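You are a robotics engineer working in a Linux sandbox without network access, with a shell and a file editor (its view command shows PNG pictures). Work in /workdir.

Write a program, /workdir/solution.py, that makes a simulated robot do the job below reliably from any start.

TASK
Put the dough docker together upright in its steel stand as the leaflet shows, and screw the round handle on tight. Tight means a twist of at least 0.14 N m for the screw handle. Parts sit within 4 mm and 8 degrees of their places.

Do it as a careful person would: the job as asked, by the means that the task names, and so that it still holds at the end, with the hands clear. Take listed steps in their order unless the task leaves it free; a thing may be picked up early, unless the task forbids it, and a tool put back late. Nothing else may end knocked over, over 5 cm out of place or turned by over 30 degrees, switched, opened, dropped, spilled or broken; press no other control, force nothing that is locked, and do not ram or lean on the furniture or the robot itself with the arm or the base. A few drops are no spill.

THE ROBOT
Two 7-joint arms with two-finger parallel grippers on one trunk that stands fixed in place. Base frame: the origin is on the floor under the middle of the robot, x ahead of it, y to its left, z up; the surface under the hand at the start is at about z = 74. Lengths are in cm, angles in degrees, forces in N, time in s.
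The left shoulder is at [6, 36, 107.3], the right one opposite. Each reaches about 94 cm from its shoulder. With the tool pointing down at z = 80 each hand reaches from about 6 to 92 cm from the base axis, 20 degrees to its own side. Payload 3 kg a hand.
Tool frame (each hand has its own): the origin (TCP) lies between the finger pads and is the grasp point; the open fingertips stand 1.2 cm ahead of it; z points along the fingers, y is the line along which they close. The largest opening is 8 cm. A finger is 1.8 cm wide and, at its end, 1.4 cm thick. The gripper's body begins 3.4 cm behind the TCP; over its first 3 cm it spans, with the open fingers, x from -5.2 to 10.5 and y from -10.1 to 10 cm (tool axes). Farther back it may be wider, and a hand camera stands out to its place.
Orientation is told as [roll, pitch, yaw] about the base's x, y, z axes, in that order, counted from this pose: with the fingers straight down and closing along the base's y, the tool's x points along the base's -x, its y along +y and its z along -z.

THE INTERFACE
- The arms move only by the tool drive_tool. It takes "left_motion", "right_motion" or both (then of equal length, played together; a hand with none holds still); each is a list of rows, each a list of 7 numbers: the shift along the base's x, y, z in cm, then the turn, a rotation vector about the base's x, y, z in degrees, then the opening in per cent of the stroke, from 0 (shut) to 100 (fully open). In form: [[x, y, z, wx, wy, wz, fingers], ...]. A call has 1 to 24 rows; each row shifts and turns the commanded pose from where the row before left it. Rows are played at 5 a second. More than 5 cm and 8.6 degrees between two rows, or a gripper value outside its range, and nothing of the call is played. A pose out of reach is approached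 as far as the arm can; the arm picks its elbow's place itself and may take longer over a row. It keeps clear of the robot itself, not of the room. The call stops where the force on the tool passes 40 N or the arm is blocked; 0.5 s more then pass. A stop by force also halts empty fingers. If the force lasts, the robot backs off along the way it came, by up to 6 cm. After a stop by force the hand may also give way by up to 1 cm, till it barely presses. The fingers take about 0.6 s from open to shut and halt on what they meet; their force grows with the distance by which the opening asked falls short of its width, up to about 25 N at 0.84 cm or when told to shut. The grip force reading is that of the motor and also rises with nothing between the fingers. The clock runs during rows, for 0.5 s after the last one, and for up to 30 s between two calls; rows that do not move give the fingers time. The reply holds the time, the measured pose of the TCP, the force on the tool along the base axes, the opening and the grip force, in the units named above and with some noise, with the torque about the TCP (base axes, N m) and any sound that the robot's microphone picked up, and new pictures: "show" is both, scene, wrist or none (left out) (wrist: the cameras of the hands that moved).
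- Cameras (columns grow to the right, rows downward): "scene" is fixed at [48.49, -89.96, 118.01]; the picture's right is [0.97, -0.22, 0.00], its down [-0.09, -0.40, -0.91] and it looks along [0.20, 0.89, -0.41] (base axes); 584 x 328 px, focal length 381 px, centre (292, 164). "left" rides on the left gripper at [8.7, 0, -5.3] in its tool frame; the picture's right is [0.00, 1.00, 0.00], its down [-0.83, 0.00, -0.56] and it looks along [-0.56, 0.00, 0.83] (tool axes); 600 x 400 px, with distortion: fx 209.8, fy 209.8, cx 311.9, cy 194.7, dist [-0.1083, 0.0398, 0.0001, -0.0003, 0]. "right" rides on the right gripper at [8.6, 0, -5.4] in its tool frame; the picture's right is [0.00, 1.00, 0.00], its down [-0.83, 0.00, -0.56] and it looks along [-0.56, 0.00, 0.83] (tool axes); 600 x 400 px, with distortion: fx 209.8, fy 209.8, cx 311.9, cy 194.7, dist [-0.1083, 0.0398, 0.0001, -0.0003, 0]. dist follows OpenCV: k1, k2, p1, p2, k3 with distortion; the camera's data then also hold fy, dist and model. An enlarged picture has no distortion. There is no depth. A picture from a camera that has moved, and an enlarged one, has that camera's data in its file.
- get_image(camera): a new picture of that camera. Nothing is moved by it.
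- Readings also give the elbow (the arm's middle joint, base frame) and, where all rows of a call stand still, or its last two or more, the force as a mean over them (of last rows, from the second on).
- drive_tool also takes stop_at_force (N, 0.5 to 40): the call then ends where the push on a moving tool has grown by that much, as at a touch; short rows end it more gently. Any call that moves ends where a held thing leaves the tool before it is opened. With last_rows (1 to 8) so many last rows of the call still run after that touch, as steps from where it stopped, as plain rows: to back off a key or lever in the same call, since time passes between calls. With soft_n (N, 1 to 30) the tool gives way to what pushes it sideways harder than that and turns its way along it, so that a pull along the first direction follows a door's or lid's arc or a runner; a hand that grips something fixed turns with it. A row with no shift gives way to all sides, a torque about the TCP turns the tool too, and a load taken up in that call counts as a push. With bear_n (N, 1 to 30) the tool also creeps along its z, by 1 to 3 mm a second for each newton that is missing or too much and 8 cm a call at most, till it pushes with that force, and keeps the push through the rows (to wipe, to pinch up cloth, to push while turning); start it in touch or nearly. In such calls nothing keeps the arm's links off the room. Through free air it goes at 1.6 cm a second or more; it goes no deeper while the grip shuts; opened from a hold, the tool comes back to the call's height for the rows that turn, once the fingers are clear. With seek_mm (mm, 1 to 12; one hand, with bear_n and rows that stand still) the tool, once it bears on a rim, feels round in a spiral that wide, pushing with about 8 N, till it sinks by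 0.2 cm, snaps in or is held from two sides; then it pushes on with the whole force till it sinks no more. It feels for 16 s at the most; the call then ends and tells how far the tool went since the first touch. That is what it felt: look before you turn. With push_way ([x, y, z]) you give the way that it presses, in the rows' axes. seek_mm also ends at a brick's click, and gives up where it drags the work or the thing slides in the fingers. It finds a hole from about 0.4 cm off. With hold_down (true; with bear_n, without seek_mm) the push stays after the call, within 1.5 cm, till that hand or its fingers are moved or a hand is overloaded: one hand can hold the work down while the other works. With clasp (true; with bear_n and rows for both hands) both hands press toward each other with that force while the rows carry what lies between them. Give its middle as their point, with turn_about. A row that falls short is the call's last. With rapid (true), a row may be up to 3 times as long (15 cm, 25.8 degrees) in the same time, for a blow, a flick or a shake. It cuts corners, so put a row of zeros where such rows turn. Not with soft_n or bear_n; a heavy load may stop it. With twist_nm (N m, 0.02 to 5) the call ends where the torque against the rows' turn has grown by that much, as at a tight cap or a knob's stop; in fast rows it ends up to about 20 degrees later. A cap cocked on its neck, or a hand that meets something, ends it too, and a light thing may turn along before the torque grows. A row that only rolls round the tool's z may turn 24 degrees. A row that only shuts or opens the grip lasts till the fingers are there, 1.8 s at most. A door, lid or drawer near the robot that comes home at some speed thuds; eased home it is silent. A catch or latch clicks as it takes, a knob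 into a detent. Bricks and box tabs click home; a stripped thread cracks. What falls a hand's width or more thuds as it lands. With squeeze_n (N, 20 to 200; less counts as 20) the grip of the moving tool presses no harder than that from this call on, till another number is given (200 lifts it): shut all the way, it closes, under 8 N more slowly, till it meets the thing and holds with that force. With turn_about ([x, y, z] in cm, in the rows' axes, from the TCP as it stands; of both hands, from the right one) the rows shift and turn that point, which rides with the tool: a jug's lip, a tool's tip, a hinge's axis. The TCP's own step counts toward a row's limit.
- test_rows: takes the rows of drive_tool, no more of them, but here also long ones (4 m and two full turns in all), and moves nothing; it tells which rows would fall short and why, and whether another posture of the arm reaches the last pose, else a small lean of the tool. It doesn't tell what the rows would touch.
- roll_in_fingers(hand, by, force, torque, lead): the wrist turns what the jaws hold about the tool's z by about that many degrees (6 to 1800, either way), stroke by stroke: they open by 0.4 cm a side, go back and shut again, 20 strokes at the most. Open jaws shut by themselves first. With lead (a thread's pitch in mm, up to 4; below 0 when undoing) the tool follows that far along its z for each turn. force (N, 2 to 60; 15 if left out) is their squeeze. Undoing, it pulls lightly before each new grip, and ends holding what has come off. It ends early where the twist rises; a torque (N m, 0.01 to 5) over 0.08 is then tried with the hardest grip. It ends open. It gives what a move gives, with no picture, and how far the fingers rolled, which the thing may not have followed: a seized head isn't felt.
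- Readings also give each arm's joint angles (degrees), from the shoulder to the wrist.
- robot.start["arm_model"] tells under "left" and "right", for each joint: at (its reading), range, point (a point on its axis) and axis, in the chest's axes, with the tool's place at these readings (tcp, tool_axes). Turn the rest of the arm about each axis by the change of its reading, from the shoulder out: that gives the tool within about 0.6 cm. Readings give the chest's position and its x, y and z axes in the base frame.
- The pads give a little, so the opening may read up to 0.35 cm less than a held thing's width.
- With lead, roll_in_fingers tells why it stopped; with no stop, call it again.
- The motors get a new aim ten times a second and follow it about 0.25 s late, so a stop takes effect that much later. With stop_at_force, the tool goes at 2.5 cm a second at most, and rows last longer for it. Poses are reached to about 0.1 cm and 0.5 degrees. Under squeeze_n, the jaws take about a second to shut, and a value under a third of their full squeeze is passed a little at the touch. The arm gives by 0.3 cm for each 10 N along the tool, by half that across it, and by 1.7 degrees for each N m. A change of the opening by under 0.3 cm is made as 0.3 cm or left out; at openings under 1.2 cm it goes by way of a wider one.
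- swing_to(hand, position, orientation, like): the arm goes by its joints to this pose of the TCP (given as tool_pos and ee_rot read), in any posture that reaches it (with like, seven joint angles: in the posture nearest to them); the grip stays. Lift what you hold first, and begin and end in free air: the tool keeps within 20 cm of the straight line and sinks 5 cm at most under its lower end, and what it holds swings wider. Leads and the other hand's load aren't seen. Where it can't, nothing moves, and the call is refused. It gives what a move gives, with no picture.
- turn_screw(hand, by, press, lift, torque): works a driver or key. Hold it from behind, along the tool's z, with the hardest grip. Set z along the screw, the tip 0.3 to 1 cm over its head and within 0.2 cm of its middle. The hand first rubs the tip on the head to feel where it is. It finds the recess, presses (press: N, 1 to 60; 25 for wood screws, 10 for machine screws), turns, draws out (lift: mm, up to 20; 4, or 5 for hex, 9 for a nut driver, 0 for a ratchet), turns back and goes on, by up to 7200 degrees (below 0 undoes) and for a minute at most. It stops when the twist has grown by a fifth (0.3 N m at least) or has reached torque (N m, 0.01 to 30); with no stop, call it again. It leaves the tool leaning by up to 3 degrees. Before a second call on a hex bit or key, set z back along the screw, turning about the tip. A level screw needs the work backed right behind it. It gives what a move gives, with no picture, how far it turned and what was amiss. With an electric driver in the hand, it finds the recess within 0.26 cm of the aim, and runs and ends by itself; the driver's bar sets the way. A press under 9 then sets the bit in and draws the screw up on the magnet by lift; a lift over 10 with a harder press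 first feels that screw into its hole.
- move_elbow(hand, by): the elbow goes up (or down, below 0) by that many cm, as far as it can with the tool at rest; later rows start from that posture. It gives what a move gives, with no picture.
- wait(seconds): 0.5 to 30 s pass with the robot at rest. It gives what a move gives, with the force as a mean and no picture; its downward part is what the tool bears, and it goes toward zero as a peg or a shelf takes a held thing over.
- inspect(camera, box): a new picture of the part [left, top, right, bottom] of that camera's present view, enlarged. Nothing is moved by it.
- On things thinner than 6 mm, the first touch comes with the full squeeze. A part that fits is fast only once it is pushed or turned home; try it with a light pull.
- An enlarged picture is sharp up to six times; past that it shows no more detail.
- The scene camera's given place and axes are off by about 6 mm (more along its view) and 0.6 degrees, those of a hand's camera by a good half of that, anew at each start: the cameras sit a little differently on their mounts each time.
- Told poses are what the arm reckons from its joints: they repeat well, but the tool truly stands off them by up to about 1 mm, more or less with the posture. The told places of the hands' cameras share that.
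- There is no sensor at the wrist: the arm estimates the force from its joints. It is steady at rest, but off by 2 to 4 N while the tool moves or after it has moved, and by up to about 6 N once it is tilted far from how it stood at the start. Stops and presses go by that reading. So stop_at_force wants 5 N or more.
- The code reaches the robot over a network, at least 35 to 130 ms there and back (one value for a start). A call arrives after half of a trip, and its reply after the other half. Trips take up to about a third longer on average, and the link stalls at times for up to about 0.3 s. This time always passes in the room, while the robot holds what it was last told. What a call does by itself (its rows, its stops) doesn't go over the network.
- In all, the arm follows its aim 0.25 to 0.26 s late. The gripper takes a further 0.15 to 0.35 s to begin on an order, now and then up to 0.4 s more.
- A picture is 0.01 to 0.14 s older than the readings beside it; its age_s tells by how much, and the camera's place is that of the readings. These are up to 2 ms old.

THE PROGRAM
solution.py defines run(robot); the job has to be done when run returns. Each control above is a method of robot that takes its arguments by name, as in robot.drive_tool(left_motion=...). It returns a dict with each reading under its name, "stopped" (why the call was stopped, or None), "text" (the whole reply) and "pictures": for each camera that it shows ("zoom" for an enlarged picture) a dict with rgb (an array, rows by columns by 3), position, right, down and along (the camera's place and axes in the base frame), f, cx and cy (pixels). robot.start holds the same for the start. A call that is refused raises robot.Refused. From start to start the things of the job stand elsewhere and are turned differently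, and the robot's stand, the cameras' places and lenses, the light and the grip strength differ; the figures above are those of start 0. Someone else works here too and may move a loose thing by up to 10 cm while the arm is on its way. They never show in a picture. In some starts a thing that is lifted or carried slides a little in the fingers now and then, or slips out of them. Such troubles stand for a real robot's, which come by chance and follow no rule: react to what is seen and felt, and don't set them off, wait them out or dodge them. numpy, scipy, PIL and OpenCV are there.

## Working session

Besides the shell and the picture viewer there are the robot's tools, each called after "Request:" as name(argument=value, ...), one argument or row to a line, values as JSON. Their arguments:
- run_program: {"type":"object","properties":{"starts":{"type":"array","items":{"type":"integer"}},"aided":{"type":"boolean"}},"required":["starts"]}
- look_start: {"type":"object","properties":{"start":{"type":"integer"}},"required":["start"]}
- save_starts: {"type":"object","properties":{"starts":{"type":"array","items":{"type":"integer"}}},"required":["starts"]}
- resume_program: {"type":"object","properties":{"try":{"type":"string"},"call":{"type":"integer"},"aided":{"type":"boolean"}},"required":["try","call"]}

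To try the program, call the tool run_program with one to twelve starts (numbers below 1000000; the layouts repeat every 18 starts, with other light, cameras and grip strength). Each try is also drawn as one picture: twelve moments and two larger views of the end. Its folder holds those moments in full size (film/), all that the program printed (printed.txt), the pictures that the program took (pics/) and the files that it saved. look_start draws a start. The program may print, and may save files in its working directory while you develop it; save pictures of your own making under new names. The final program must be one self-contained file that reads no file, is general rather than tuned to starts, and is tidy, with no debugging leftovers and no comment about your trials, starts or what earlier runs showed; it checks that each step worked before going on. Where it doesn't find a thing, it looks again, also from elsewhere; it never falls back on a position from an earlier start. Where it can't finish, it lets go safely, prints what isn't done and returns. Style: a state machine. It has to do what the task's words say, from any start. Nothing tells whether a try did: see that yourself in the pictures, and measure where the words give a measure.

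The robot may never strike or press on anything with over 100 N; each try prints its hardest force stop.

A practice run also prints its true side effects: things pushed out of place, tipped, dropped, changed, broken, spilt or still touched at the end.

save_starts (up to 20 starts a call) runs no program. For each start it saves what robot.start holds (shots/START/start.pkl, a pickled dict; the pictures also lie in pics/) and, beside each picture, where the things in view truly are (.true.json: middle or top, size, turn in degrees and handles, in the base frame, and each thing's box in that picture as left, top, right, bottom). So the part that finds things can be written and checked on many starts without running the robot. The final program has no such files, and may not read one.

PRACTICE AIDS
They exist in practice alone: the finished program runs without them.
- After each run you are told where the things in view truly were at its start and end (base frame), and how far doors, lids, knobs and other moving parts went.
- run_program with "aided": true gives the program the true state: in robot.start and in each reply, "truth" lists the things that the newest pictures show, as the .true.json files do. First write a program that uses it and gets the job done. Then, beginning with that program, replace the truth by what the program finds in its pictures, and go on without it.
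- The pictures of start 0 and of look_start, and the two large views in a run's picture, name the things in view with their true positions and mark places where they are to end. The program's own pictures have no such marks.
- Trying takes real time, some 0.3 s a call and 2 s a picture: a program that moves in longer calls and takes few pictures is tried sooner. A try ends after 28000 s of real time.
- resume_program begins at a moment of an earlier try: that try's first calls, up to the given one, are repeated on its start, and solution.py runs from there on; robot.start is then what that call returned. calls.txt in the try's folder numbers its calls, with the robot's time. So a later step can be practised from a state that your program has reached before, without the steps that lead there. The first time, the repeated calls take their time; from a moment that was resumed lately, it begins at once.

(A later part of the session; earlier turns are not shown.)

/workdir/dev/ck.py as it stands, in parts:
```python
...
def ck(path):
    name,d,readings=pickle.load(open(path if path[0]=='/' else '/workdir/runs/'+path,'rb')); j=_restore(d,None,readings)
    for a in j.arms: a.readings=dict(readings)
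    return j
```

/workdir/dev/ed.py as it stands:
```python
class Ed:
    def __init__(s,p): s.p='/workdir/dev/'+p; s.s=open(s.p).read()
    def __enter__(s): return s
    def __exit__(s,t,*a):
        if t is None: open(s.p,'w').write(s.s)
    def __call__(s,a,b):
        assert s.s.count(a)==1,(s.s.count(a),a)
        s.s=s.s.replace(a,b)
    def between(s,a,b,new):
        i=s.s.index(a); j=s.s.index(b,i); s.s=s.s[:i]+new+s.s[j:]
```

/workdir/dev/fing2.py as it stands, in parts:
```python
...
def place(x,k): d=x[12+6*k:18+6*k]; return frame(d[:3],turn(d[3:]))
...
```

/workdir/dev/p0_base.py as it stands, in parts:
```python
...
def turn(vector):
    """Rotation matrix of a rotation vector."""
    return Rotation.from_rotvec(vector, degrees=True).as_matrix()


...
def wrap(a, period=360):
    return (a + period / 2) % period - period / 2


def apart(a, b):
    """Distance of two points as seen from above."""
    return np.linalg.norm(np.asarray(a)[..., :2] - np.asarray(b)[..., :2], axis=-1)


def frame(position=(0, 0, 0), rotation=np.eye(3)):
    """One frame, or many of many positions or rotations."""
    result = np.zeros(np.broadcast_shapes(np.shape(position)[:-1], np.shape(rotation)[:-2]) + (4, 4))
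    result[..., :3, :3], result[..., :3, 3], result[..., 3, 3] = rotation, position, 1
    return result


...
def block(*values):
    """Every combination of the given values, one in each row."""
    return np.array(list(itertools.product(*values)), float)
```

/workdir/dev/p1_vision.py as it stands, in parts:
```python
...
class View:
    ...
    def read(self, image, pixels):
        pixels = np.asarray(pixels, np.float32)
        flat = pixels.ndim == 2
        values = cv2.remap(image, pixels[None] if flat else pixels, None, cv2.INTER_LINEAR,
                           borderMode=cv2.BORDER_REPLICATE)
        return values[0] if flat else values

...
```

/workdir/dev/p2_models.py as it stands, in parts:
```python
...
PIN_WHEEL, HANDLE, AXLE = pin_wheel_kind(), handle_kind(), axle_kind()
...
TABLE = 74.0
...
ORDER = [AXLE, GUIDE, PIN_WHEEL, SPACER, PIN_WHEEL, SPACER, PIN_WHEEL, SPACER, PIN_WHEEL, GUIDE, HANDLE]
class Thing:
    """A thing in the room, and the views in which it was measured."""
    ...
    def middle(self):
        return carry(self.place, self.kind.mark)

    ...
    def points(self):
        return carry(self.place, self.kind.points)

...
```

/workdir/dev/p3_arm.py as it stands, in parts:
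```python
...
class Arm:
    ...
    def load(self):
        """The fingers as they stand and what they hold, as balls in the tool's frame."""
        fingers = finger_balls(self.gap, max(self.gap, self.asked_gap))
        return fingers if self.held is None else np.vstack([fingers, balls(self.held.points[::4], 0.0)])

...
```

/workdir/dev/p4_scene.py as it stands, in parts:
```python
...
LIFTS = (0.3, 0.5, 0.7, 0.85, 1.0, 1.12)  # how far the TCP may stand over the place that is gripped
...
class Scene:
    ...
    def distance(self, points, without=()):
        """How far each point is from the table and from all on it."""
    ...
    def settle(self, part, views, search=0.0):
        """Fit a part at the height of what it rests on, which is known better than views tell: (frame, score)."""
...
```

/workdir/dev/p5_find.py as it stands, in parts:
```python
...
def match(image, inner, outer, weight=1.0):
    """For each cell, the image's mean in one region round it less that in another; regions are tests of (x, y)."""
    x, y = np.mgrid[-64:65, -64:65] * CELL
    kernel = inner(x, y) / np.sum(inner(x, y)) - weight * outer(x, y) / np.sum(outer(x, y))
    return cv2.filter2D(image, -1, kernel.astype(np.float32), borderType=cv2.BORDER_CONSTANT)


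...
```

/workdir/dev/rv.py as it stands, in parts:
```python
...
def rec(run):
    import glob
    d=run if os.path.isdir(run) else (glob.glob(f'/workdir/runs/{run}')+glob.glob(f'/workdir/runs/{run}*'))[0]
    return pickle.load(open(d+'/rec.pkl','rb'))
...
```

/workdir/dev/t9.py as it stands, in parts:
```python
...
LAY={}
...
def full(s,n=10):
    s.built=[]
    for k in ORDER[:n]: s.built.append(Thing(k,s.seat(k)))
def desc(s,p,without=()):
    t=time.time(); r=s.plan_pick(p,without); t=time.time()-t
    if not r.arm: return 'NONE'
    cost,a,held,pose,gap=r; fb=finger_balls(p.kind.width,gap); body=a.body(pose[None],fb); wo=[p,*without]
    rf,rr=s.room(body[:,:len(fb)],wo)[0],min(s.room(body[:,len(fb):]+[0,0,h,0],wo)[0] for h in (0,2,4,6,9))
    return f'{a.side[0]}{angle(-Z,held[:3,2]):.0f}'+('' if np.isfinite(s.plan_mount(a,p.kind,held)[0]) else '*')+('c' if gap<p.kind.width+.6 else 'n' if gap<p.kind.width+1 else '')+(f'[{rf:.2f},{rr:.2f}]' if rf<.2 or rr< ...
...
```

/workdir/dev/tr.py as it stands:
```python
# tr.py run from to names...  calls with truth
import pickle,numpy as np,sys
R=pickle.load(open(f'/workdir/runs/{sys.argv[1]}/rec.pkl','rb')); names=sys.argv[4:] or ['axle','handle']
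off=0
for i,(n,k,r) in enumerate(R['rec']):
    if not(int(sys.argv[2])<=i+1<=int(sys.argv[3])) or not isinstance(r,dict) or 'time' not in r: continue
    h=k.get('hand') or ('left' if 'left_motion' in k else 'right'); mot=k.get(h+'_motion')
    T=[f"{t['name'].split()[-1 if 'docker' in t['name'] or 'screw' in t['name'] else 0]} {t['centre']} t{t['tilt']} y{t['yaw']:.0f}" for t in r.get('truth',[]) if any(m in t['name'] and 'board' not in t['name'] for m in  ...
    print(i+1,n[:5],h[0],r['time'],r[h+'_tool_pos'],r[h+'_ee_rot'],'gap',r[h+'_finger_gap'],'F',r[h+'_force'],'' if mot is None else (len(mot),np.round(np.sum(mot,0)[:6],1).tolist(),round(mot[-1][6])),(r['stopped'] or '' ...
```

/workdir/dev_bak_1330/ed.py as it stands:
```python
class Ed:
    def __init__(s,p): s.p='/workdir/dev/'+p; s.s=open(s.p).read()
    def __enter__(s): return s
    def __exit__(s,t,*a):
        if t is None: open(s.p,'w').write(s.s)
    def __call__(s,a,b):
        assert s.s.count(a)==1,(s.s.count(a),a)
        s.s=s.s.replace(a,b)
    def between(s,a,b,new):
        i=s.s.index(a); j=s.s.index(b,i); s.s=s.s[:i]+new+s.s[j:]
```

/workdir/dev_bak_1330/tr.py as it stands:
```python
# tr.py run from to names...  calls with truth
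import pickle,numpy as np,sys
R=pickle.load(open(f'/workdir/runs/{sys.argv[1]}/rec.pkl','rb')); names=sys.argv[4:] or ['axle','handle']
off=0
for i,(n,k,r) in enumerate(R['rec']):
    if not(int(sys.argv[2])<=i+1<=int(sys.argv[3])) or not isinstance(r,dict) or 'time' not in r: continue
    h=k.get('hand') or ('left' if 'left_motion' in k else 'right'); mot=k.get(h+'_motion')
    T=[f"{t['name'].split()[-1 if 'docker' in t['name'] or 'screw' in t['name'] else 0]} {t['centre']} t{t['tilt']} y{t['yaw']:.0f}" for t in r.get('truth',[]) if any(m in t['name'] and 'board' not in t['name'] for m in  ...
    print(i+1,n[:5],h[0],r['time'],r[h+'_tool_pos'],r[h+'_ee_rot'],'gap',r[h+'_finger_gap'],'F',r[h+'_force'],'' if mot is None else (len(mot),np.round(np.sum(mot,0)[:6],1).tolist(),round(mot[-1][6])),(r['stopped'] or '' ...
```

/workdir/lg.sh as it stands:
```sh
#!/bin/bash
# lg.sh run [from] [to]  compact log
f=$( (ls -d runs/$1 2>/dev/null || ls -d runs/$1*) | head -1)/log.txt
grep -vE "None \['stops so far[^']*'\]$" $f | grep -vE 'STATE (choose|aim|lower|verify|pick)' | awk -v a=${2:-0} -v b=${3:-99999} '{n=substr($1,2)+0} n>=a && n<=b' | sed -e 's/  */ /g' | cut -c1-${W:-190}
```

```bash
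cd /workdir && python3 dev/tr.py 020_start50 166 175 zzz | cut -c1-200; python3 - <<'E'
import pickle,numpy as np
R=pickle.load(open('/workdir/runs/020_start50/rec.pkl','rb'))
for i in range(168,178):
    r=R['rec'][i][2]; print(i+1,[(t['centre'],t['tilt'],t['yaw']) for t in r.get('truth',[]) if t['name']=='pin wheel' and t['centre'][0]>80])
E
python3 dev/rv.py 020_start50 3 0.8 f23
```

```text
166 drive l 198.6 [82.67, 0.96, 93.44] [0.3, 25.9, 159.7] gap 5.91 F [-0.3, 1.1, -0.5] (24, [13.1, 2.2, -5.5, 15.5, -6.7, -175.6], 74)   | 
167 drive l 199.9 [82.67, 0.93, 79.97] [0.3, 26.0, 159.7] gap 5.91 F [-0.6, 0.9, 0.4] (4, [0.0, 0.0, -13.5, 0.0, 0.0, 0.0], 74)   | 
168 move_ l 201.1 [82.66, 0.93, 79.95] [0.3, 25.9, 159.7] gap 5.91 F [-0.9, 0.3, 0.1]    | 
170 drive l 202.2 [82.64, 0.99, 78.28] [0.2, 25.4, 159.7] gap 5.91 F [-1.4, 1.6, -0.3] (1, [-0.1, -0.0, -1.7, 0.2, 0.3, -0.0], 74)   | 
171 drive l 202.9 [82.39, 0.96, 78.35] [0.2, 25.4, 159.1] gap 5.91 F [0.0, 1.8, -0.2] (1, [-0.2, 0.0, 0.1, -0.1, -0.0, -0.2], 74)   | 
172 drive l 203.7 [82.54, 1.05, 78.34] [0.2, 25.4, 159.7] gap 5.91 F [-1.2, 1.7, -0.6] (1, [0.1, 0.0, 0.0, -0.1, -0.0, 0.4], 74)   | 
173 drive l 205.3 [82.51, 1.01, 75.9] [0.2, 25.4, 159.6] gap 5.91 F [-1.2, 0.9, 0.1] (1, [-0.0, -0.0, -2.5, 0.0, 0.0, 0.0], 74)   | 
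174 drive l 207.1 [82.67, 1.0, 76.46] [0.7, 26.2, 160.0] gap 3.64 F [0.3, 1.4, 5.7] (1, [0.0, 0.0, 0.0, 0.0, 0.0, 0.0], 0)   | 
175 drive l 208.7 [82.66, 0.99, 76.45] [0.7, 26.2, 160.0] gap 4.62 F [-1.8, 0.9, -0.5] (1, [0.0, 0.0, 0.0, 0.0, 0.0, 0.0], 58)   | 
169 [([82.4, 0.9, 74.7], 180, 174.0)]
170 [([82.4, 0.9, 74.7], 180, 174.0)]
171 [([82.4, 0.9, 74.7], 180, 174.0)]
172 [([82.4, 0.9, 74.7], 180, 174.0)]
173 [([82.4, 0.9, 74.7], 180, 174.0)]
174 [([82.1, 0.5, 75.0], 162, 171.0)]
175 [([82.3, 0.7, 74.7], 180, 172.0)]
176 [([82.3, 0.7, 74.7], 180, 172.0)]
177 [([82.3, 0.7, 74.7], 180, 172.0)]
178 [([82.3, 0.7, 74.7], 180, 172.0)]
```

View /tmp/m.png

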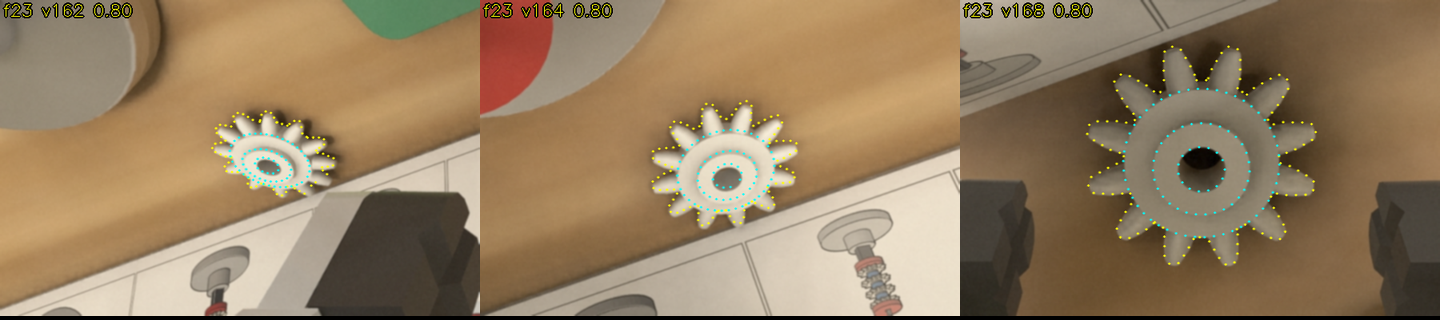

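```bash
cd /workdir && cat > dev/drops.py <<'E'
import pickle,sys,glob,re
import numpy as np
np.set_printoptions(precision=1,suppress=True,linewidth=220)
NM={'axle':'docker axle','handle':'screw handle'}
for run in sorted(sum((glob.glob(f'/workdir/runs/{a}*') for a in sys.argv[1:]),[])):
    d=pickle.load(open(f'{run}/rec.pkl','rb')); L=open(f'{run}/log.txt').read().split('\n')
    stand=np.array([t['centre'] for t in d['start']['truth'] if 'stand' in t['name']][0])*[1,1,0]
    for k,l in enumerate(L):
        m=re.match(r'\[(\d+) t\d+\] (?:DROPPED (.*?) (\(.*\)) \[(.*)\]|SETBACK the (.*) slipped)',l)
        if not m or (m[5] and 'DROPPED' in L[k-1]+L[k-2]): continue
        i=int(m[1]); name=m[2] or m[5]; name=NM.get(name,name)
        old={tuple(t['centre']) for x in d['rec'][max(0,i-14):i-8] if isinstance(x[2],dict) for t in x[2].get('truth',[]) if t['name']==name}|{tuple(t['centre']) for t in d['start']['truth']}
        new={(tuple((t['centre']-stand).round(1).tolist()),t['tilt']) for x in d['rec'][i+6:i+20] if isinstance(x[2],dict) for t in x[2].get('truth',[]) if t['name']==name and min(np.linalg.norm(np.subtract(t['centre'],o)) for o in old)>.4 and np.hypot(*(t['centre']-stand)[:2])>.5}
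        nxt=[re.sub(r' +',' ',x)[:110] for x in L[k+1:] if ' plan ' in x][:1]
        print(run[-7:],i,name,(m[3] or 'natural')[:14],np.array((m[4] or '0 0 0').split()[:3],float)-stand,'->',list(new)[:2],*nxt)
E
python3 dev/drops.py 020; W=200 ./lg.sh 020_start51 84 175 | grep -vE "fit#.*score 0.[0-3]|views|fixtures|move_elbow|swing_to|STATE" | head -30
```

```text
start46 121 guide wheel ('rows', np.in [ 3.7 -4.1 99.1] -> [((3.8, -3.7, 76.6), 0)] [158 t186] plan guide wheel right [ 68.32 -12.16 77.64 0.35 4.97 -9.55] held [-0.1 -0. 1.12] tau 5 gap 5.7 cos
start46 188 pin wheel ('disc', 4.731 [ 0.7  4.7 96. ] -> [((4.9, 16.6, 75.9), 0), ((3.9, 11.8, 74.9), 15)] [224 t274] plan pin wheel left [ 68.26 3.25 75.96 2.23 4.8 -80.65] held [-0.08 0. 1. ] tau 10 gap 7.2 cost 5.5
start46 258 spacer ('rows', np.in [ 1.   5.4 99.2] -> [((1.0, 5.1, 76.6), 0)] [292 t361] plan spacer right [ 65.53 -3.44 77.63 -0.05 24.21 114.74] held [-0.46 0. 1.02] tau 25 gap 2.7 cost 
start46 407 pin wheel natural [-64.5   8.5   0. ] -> [((12.3, -9.1, 74.7), 0)] [432 t556] plan pin wheel right [ 76.74 -17.64 75.85 -0.48 20.35 147.75] held [-0.39 0. 1.05] tau 20 gap 7.2 c
start46 508 pin wheel natural [-64.5   8.5   0. ] -> [((-8.8, 28.6, 76.1), 168)] [541 t733] plan pin wheel right [55.53 19.96 76.82 1.49 -2. -1.97] held [ 0.02 -0. 0.7 ] tau 10 gap 7.2 cost 3
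start46 576 guide wheel ('rows', np.in [-0.4 -8.5 97.4] -> [((-3.1, -10.4, 74.5), 0)] [610 t818] plan guide wheel right [ 61.41 -18.92 75.51 -0.11 -0.28 73.19] held [ 0. -0. 1.] tau 0 gap 7.0 cost
start49 106 docker axle ('rows', np.in [ 0.2  0.1 96.4] -> [] [115 t125] plan guide wheel left [ 57.34 -19.23 76.71 0.09 0.16 -54.6 ] held [-0. -0. 1.] tau 0 gap 7.0 cost 4
start50 97 docker axle ('rows', np.in [ 0.2  0.  91.8] -> [] [104 t114] plan guide wheel right [ 58.87 -17.14 76.51 0. 24.16 95.5 ] held [-0.41 0. 0.91] tau 0 gap 7.0 cost
start50 138 pin wheel ('disc', 5.184 [ 2.7  4.7 96.5] -> [((12.9, 4.4, 74.7), 180)] [165 t192] plan pin wheel left [ 82.54 1. 75.85 0.31 25.84 -200.49] held [-0.49 0. 1.01] tau 25 gap 5.9 cost 1
start50 339 pin wheel ('disc', 5.766 [-4.8  3.4 98.9] -> [((-4.7, 3.4, 76.8), 0)] [369 t460] plan pin wheel right [ 64.71 -0.04 77.84 -0.18 29.77 107.35] held [-0.56 0. 0.97] tau 30 gap 7.2 co
start50 402 spacer ('disc', 5.847 [ 2.6 -5.  96.1] -> [((2.6, -5.1, 76.6), 0)] [428 t534] plan spacer right [ 72.08 -8.48 77.63 0.7 19.93 -14.48] held [-0.38 -0. 1.05] tau 20 gap 2.7 cost 2
start50 460 pin wheel ('disc', 4.365 [ 2.7  3.6 98.1] -> [((10.9, 10.9, 74.7), 180)] [487 t619] plan pin wheel None without [] (0.2s)
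start51 97 docker axle ('rows', np.in [ 0.3  0.  98.4] -> [((9.3, -15.7, 94.7), 1), ((-22.5, -32.4, 92.5), 1)] [226 t268] plan guide wheel left [ 51.7 -19.04 76.61 0. 16.87 -179.22] held [-0.29 0. 0.96] tau 10 gap 7.0 cos
start51 237 guide wheel ('rows', np.in [-10.4 -14.4  85.6] -> [((-11.6, -12.6, 75.3), 18)] [263 t320] plan guide wheel left [ 53.02 -16.17 75.58 -0. 1.56 -88.2 ] held [-0.01 0. 0.3 ] tau 20 gap 7.0 cos
start51 371 spacer ('disc', 4.309 [ 4.  -2.2 98.6] -> [((3.9, -2.2, 76.6), 0)] [398 t495] plan spacer None without [] (4.4s)
start51 457 pin wheel ('disc', 5.153 [ 3.9  3.5 96.7] -> [((1.8, 3.2, 78.8), 94)] [548 t717] plan pin wheel left [ 48.35 24.59 75.72 0.12 9.48 -28.11] held [-0.16 0. 0.99] tau 10 gap 7.2 cost 
start52 94 docker axle ('rows', np.in [-7.3  9.6 99. ] -> [((-6.9, 8.2, 83.8), 0)]
start53 197 pin wheel ('disc', 4.761 [-1.9 -4.3 98.7] -> [((-6.7, -15.3, 75.9), 0)] [244 t270] plan pin wheel left [57.98 -8.94 76.78 0.25 -0.84 20.08] held [0.01 0. 0.85] tau 0 gap 7.2 cost 3.5
[85 t102] fit#18 axle [33, 35, 84] [ 70.51 -22.03 94.73] axis [-0. 0. 1.] tilt 0.1 yaw -0.4 score 0.58 (0.1s)
[96 t113] inhand#19 axle [95] [ 0.26 0.05 -2.66] moved [0.25 0.05 0.1 ] [ 0.04 -1.14 -1.99] scores [0.78 0.77 0.08 0.12] gap 0.99
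[96 t113] mouth#20 [91, 94] [64.69 -3.48 73.84] axis [0. 0. 1.] tilt 0.0 yaw 0.0 score 0.68
[97 t116] DROPPED axle ('rows', np.int64(17)) [64.82 -3.5 98.39 0.2 1.3 12.9 ]
[98 t117] SETBACK the right arm was stopped: dropped
[105 t123] inhand#21 axle [104] [ 0.26 0.05 -2.66] moved [0. 0. 0.] [0. 0. 0.] scores [0.14 0.13 0.1 0.12] gap 0.95
[105 t123] SETBACK the axle can't be made out in the fingers
[133 t156] loose guide wheel [ 52.59 -33.75]; guide wheel [ 51.7 -19.04]; pin wheel [70.9 24.02]; pin wheel [59.51 11.06]; pin wheel [48.35 24.59]; pin wheel [73.57 9.8 ]; spacer [ 69.25 -34.81]; spac
[138 t162] inhand#22 axle [137] [ 0.26 0.05 -2.66] moved [0. 0. 0.] [0. 0. 0.] scores [0.24 0.25 0.32 0.14] gap 0.95
[138 t162] SETBACK the axle can't be made out in the fingers
[139 t164] SETBACK there is no place to put the axle down
[144 t168] inhand#23 axle [143] [ 0.26 0.05 -2.66] moved [0. 0. 0.] [0. 0. 0.] scores [0.21 0.12 0.18 0.12] gap 0.95
[144 t168] SETBACK the axle can't be made out in the fingers
[166 t192] loose guide wheel [ 52.59 -33.75]; guide wheel [ 51.7 -19.04]; pin wheel [70.9 24.02]; pin wheel [59.51 11.06]; pin wheel [48.35 24.59]; pin wheel [73.57 9.8 ]; spacer [ 69.25 -34.81]; spac
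[172 t198] inhand#24 axle [171] [ 0.26 0.05 -2.66] moved [0. 0. 0.] [0. 0. 0.] scores [0.19 0.12 0.1 0.2 ] gap 0.95
[172 t198] SETBACK the axle can't be made out in the fingers
[173 t200] SETBACK there is no place to put the axle down
```

```bash
cd /workdir && W=420 ./lg.sh 020_start51 457 520 | grep -vE "views|fixtures|move_elbow|swing_to|STATE" | head -16; grep -h inhand runs/016_*/log.txt runs/020_*/log.txt | python3 -c "
import sys,re,numpy as np
for l in sys.stdin:
    m=re.search(r'moved \[(.*?)\] \[(.*?)\]',l); a=np.array(m[1].split(),float); b=np.array(m[2].split(),float)
    if np.abs(a).max()>.28 or np.abs(b[:2]).max()>4: print(re.sub(' +',' ',l.strip())[:170])
"
```

```text
[457 t595] drive_tool left {} pos [68.42, -0.03, 96.74] [-0.1, 0.1, -41.6] F [-0.1, -0.1, -1.3] T [0.12, 0.18, -0.07] gap 6.17 | None ['heard: thud']
[457 t595] DROPPED pin wheel ('disc', 5.153329960180423) [ 68.42 -0.03 96.74 -0.1 0.1 -41.6 ]
[458 t597] SETBACK the pin wheel slipped out of the fingers
[478 t619] loose guide wheel [ 52.59 -33.75]; pin wheel [48.35 24.59]; handle [ 68.58 -12.01]; spacer [68.61 -5.72]; axle [ 68. -12.]; axle [67.6 0.4]; guide wheel [ 52.8 -33.6]; pin wheel [47.6 24.4]; pin wheel [67.2 0.8]; pin wheel [69.2 -6. ]; pin wheel [91.6 15.6]; spacer [68.8 -5.6]; handle [ 68. -12.]; handle [67.6 0.4]
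[483 t627] fit#59 pin wheel [480, 482] [67.46 1.46 76.57] axis [0.47 0.06 0.88] tilt 28.5 yaw -3.1 score 0.10 (0.5s)
[483 t627] fit#60 pin wheel [480, 482] [67.62 1.26 76.68] axis [0.4 0.04 0.91] tilt 24.0 yaw 23.6 score 0.12 (0.5s)
[487 t633] fit#61 pin wheel [484, 486] [67.25 0.93 75.78] axis [ 0.43 -0.03 0.9 ] tilt 25.5 yaw 20.9 score 0.12 (0.5s)
[493 t643] fit#62 pin wheel [490, 492] [69.1 -5.66 75.24] axis [0.2 0.38 0.9 ] tilt 25.5 yaw 15.1 score 0.12 (0.4s)
[497 t648] fit#63 pin wheel [494, 496] [69.07 -5.44 75.48] axis [-0.26 0.27 0.93] tilt 22.0 yaw 11.1 score 0.12 (0.5s)
[497 t648] fit#64 pin wheel [494, 496] [68.58 -5.35 74.98] axis [0.47 0. 0.88] tilt 27.9 yaw 19.3 score 0.14 (0.5s)
[502 t658] fit#65 pin wheel [499, 501] [91. 16.37 76.26] axis [ 0.12 -0.59 0.8 ] tilt 36.7 yaw 4.0 score 0.08 (0.4s)
[502 t658] fit#66 pin wheel [499, 501] [90.57 16.34 76.32] axis [ 0.1 -0.57 0.82] tilt 35.1 yaw 5.1 score 0.09 (0.4s)
[506 t663] fit#67 pin wheel [503, 505] [92.58 14.58 74.02] axis [-0.01 -0.41 0.91] tilt 24.3 yaw 3.7 score 0.10 (0.4s)
[506 t663] SETBACK not in sight: pin wheel
[297 t362] inhand#50 spacer [296] [ 0.55 -0.03 1.36] moved [ 0.04 -0.03 0.36] [-0.29 -0.5 -2.55] scores [0.13 0.8 0.21 0.21] gap 1.95
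[169 t207] inhand#30 pin wheel [168] [ 0.08 -0.03 0.94] moved [ 0.04 -0.03 0.16] [-4.96 0.6 0.24] scores [0.29 0.65 0.21 0.11] gap 5.24
[215 t261] inhand#38 pin wheel [214] [-0.1 0.07 1.01] moved [-0.13 0.07 0.22] [ 5.08 0.04 -0.08] scores [0.6 0.6 0.16 0.13] gap 5.24
[216 t294] inhand#40 spacer [215] [0.34 0.04 1.47] moved [-0.04 0.04 0.45] [ 0.29 10.28 0.08] scores [0.53 0.84 0.84 0.84] gap 1.95
[581 t986] inhand#116 handle [580] [ 0.71 -0.03 0.51] moved [-0.99 -0.04 -0.15] [-0.18 -7.07 0.25] scores [0.33 0.42 0.35 0.13] gap 2.37
[489 t665] inhand#69 spacer [488] [ 0.29 -0.04 1.06] moved [ 0.26 -0.05 -0.34] [ 0.06 -19.41 1.32] scores [0.48 0.49 0.76 0.2 ] gap 1.99
[212 t243] inhand#26 axle [211] [ 0.55 0.06 -0.99] moved [0.29 0.01 1.66] [ 0.4 -0.05 -14.18] scores [0.2 0.34 0.23 0.13] gap 0.95
```

```bash
cd /workdir && python3 - <<'E'
exec(open('/workdir/dev/ed.py').read())
with Ed('p2_models.py') as e:
    e('''    be held, azimuths the ways round z, and it fits in its place at every multiple of period.
    """

    def __init__(self, name, solids, shape, width=0.0, grips=(0.0,), azimuths=np.arange(0, 360, 7.5), period=15):
        self.name, self.solids, self.shape = name, solids, shape
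        self.width, self.grips, self.azimuths, self.period = width, grips, azimuths, period
''','''    be held, azimuths the ways round z, and it fits in its place at every multiple of period. A pad
    touches it at span to either side of the grip.
    """

    def __init__(self, name, solids, shape, width=0.0, grips=(0.0,), azimuths=np.arange(0, 360, 7.5), period=15, span=0.0):
        self.name, self.solids, self.shape = name, solids, shape
        self.width, self.grips, self.azimuths, self.period, self.span = width, grips, azimuths, period, span
''')
    e("azimuths=np.arange(15.0, 360, 30), period=30)","azimuths=np.arange(15.0, 360, 30), period=30, span=0.6)")
with Ed('p4_scene.py') as e:
    e("LIFTS = (0.3, 0.5, 0.7, 0.85, 1.0, 1.12)","LIFTS = (0.3, 0.5, 0.7, 0.85, 0.93, 1.0, 1.12)")
    e('''        slides = (0, -0.5, 0.5) if cramped and kind is not PIN_WHEEL else (0,)
        way, grip, lift, slide = block(np.flatnonzero((lean < 58) & (roll < 24)), kind.grips, LIFTS, slides).T
''','''        slides = np.array([0, -1, 1] if cramped else [0]) * (0.5 - kind.span / 2)
        way, grip, lift, slide = block(np.flatnonzero((lean < LEAN + 9 * cramped) & (roll < 24)), kind.grips, LIFTS, slides).T
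''')
    e('''        keep = np.flatnonzero(np.abs((offset * axes[..., 0]).sum(1)) < 0.57)
        effort = 0.04 * lean + 0.12 * roll + 3 * lift + 3 * np.abs(slide)
''','''        across, ahead = (np.abs((offset * axes[..., k]).sum(1)) for k in (0, 2))
        overhang = np.maximum(across + kind.span * np.abs(np.cos(slant)) - 0.9, ahead + kind.span * np.abs(np.sin(slant)) - 1.1)
        keep = np.flatnonzero((across < 0.57) & (overhang < 0.1))
        effort = 0.04 * lean + 0.12 * roll + 3 * lift + 3 * np.abs(slide) + 30 * np.clip(overhang - 0.03, 0, None)
''')
    e("axes, lean, roll = (values[way.astype(int)] for values in (axes, lean, roll))","axes, lean, roll, slant = (values[way.astype(int)] for values in (axes, lean, roll, np.radians(tilt)))")
    e("EASY = 12 ","LEAN = 58\nEASY = 12 ")
E
cat > dev/t14.py <<'E'
# Monte Carlo: fallen parts round the stand
exec(open('/workdir/dev/t9.py').read().split('\nif __name__')[0])
def case(L,i):
    rng=np.random.default_rng(1000*L+i)
    j=ck(LAY[L]+'/ck_9999.pkl'); s=j.scene; n=rng.integers(1,11); 
    for p in s.loose: p.place=s.settle(p,p.views)[0]; p.views=[]
    for kind in ORDER[:n+1]:
        p=min([p for p in s.loose if p.kind is kind],key=lambda p:apart(p.middle,s.stand.middle)); s.loose.remove(p)
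    full(s,n); kind=ORDER[n]
    while True:
        r=rng.uniform(3.5,7) if rng.random()<.35 else rng.uniform(8,17); a=rng.uniform(0,360)
        xy=s.stand.place[:3,3]+r*turn(Z*a)[:,0]
        axes=turn(Z*rng.uniform(0,360))@turn(Y*90*(kind is HANDLE))
        for floor in (0,1.2,2):
            part=Thing(kind,frame(xy,axes)); part.place[2,3]+=TABLE+floor+.02-part.points[:,2].min()
            pts=np.vstack([part.points,part.middle]); d=s.distance(pts)
            if d.min()>0 and s.distance(part.middle[None]*[1,1,0]+Z*(TABLE+floor+.02))[0]<.05 and s.leaflet.distance(pts*[1,1,0]+Z*80).min()>-5: break
        else: continue
        if part.points[:,0].max()<s.leaflet.place[0,3]+.3: break
    s.loose.append(part); return j,s,part,r,a,n
if __name__=='__main__':
    for L in map(int,sys.argv[1:]):
        out=[]
        for i in range(8):
            j,s,part,r,a,n=case(L,i); d=desc(s,part)
            if d=='NONE' or '$' in d: out.append(f'{i}:{part.kind.name[:3]} r{r:.1f} a{wrap(a):.0f} x{part.middle[0]:.0f} {d}')
        print(L,s.stand.place[:2,3].round(),' | '.join(out),flush=True)
E
(timeout 560 python3 dev/t14.py 0 1 2 3 4 5 6 7 8 > /tmp/o1 2>&1 &) ; timeout 560 python3 dev/t14.py 9 10 11 12 13 14 15 16 17 > /tmp/o2 2>&1; sleep 10; cat /tmp/o1 /tmp/o2
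```

```text
sol:993: RuntimeWarning: invalid value encountered in arcsin
0 [70. -8.] 0:gui r6.1 a63 x72 l30[0.16,0.31]$14(17s) | 1:spa r9.3 a-18 x78 NONE | 2:gui r6.3 a33 x75 l30[0.16,0.46]$15(10s) | 6:spa r4.8 a135 x66 NONE
1 [65. -4.] 1:han r4.2 a-51 x67 NONE | 3:spa r5.2 a-122 x62 l25c[0.18,-0.03]$17(16s) | 6:pin r13.0 a-10 x77 NONE
2 [65.  1.] 0:spa r8.2 a-178 x56 r0c[0.32,0.15]$12(11s) | 3:pin r10.7 a-28 x74 r15c[0.33,0.04]$12(3s)
3 [70. -9.] 0:pin r5.7 a-41 x74 r35c[0.11,0.12]$17(4s) | 3:han r13.3 a-162 x57 r70*n[0.18,2.27]$12(41s) | 7:han r12.2 a31 x80 l110*$11
4 [65. -4.] 1:han r10.9 a20 x75 l80*c[0.31,0.10]$16(13s) | 5:gui r5.7 a-94 x64 r30c[0.16,-0.22]$18(18s)
5 [65. -9.] 3:spa r5.3 a104 x63 r25c[0.18,-0.00]$15(17s)
6 [70. -4.] 0:pin r6.0 a128 x66 l30[0.16,0.12]$17(5s) | 3:pin r12.4 a-10 x82 NONE | 4:han r4.8 a133 x66 l120*c$22(21s) | 5:pin r6.3 a172 x63 r30[0.17,0.46]$10
sol:993: RuntimeWarning: invalid value encountered in arcsin
9 [70. -4.] 0:spa r5.7 a-140 x65 l30c[0.15,-0.00]$19(19s) | 2:pin r5.6 a-33 x74 r35c[0.04,-0.27]$20(4s) | 6:pin r5.6 a97 x69 l45c[0.10,0.90]$15(4s)
10 [65. -9.] 4:spa r5.1 a131 x61 NONE | 6:pin r11.1 a16 x75 r10c[0.35,-0.19]$19 | 7:pin r10.0 a8 x75 r15c$16
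11 [70. -3.] 0:gui r12.3 a14 x82 NONE | 2:pin r5.7 a107 x68 l30c[0.06,0.05]$19(6s) | 5:spa r4.6 a-169 x65 l25c[0.05,-0.27]$22(13s) | 6:han r9.3 a-123 x65 l70*n[0.18,1.22]$11 | 7:spa r11.3 a1 x81 NONE
12 [74. 11.] 4:pin r6.2 a-36 x80 NONE | 5:pin r5.9 a-10 x80 NONE | 6:spa r6.1 a39 x79 l30n[0.16,0.36]$14(8s)
13 [65.  1.] 0:gui r6.8 a-168 x58 r20$12(19s) | 2:pin r6.2 a144 x60 r20c[0.28,-0.25]$19(6s) | 7:spa r15.2 a-92 x64 r0c$14(10s)
14 [70. -4.] 1:spa r12.2 a-4 x82 NONE | 6:spa r4.6 a-153 x66 NONE | 7:pin r5.5 a-166 x64 l45c[0.10,0.58]$15(4s)
15 [65. -4.] 0:gui r11.8 a107 x61 r20n$11 | 7:pin r6.5 a-119 x62 r30[0.17,0.55]$12
16 [65. -9.] 0:spa r15.1 a23 x79 l20c[0.18,-0.26]$19(3s) | 1:pin r14.1 a29 x77 l15c[0.33,0.24]$13 | 2:han r4.9 a84 x65 r70*c[0.27,0.25]$13(25s) | 4:pin r12.5 a-10 x77 r10c[0.42,-0.20]$19 | 5:pin r11.3 a22 x75 l20c[0.28,-0.23]$15 | 6:spa r10.0 a-16 x74 r15c[0.12,-0.14]$19(9s)
17 [65.  6.] 1:pin r10.5 a-31 x74 r10c[0.35,0.22]$12 | 2:spa r4.9 a-54 x67 l25c[0.17,-0.13]$19(15s) | 3:spa r5.9 a-69 x67 l20c[0.20,-0.31]$18(15s) | 7:gui r6.1 a-132 x60 r30[0.15,0.24]$14(19s)
```

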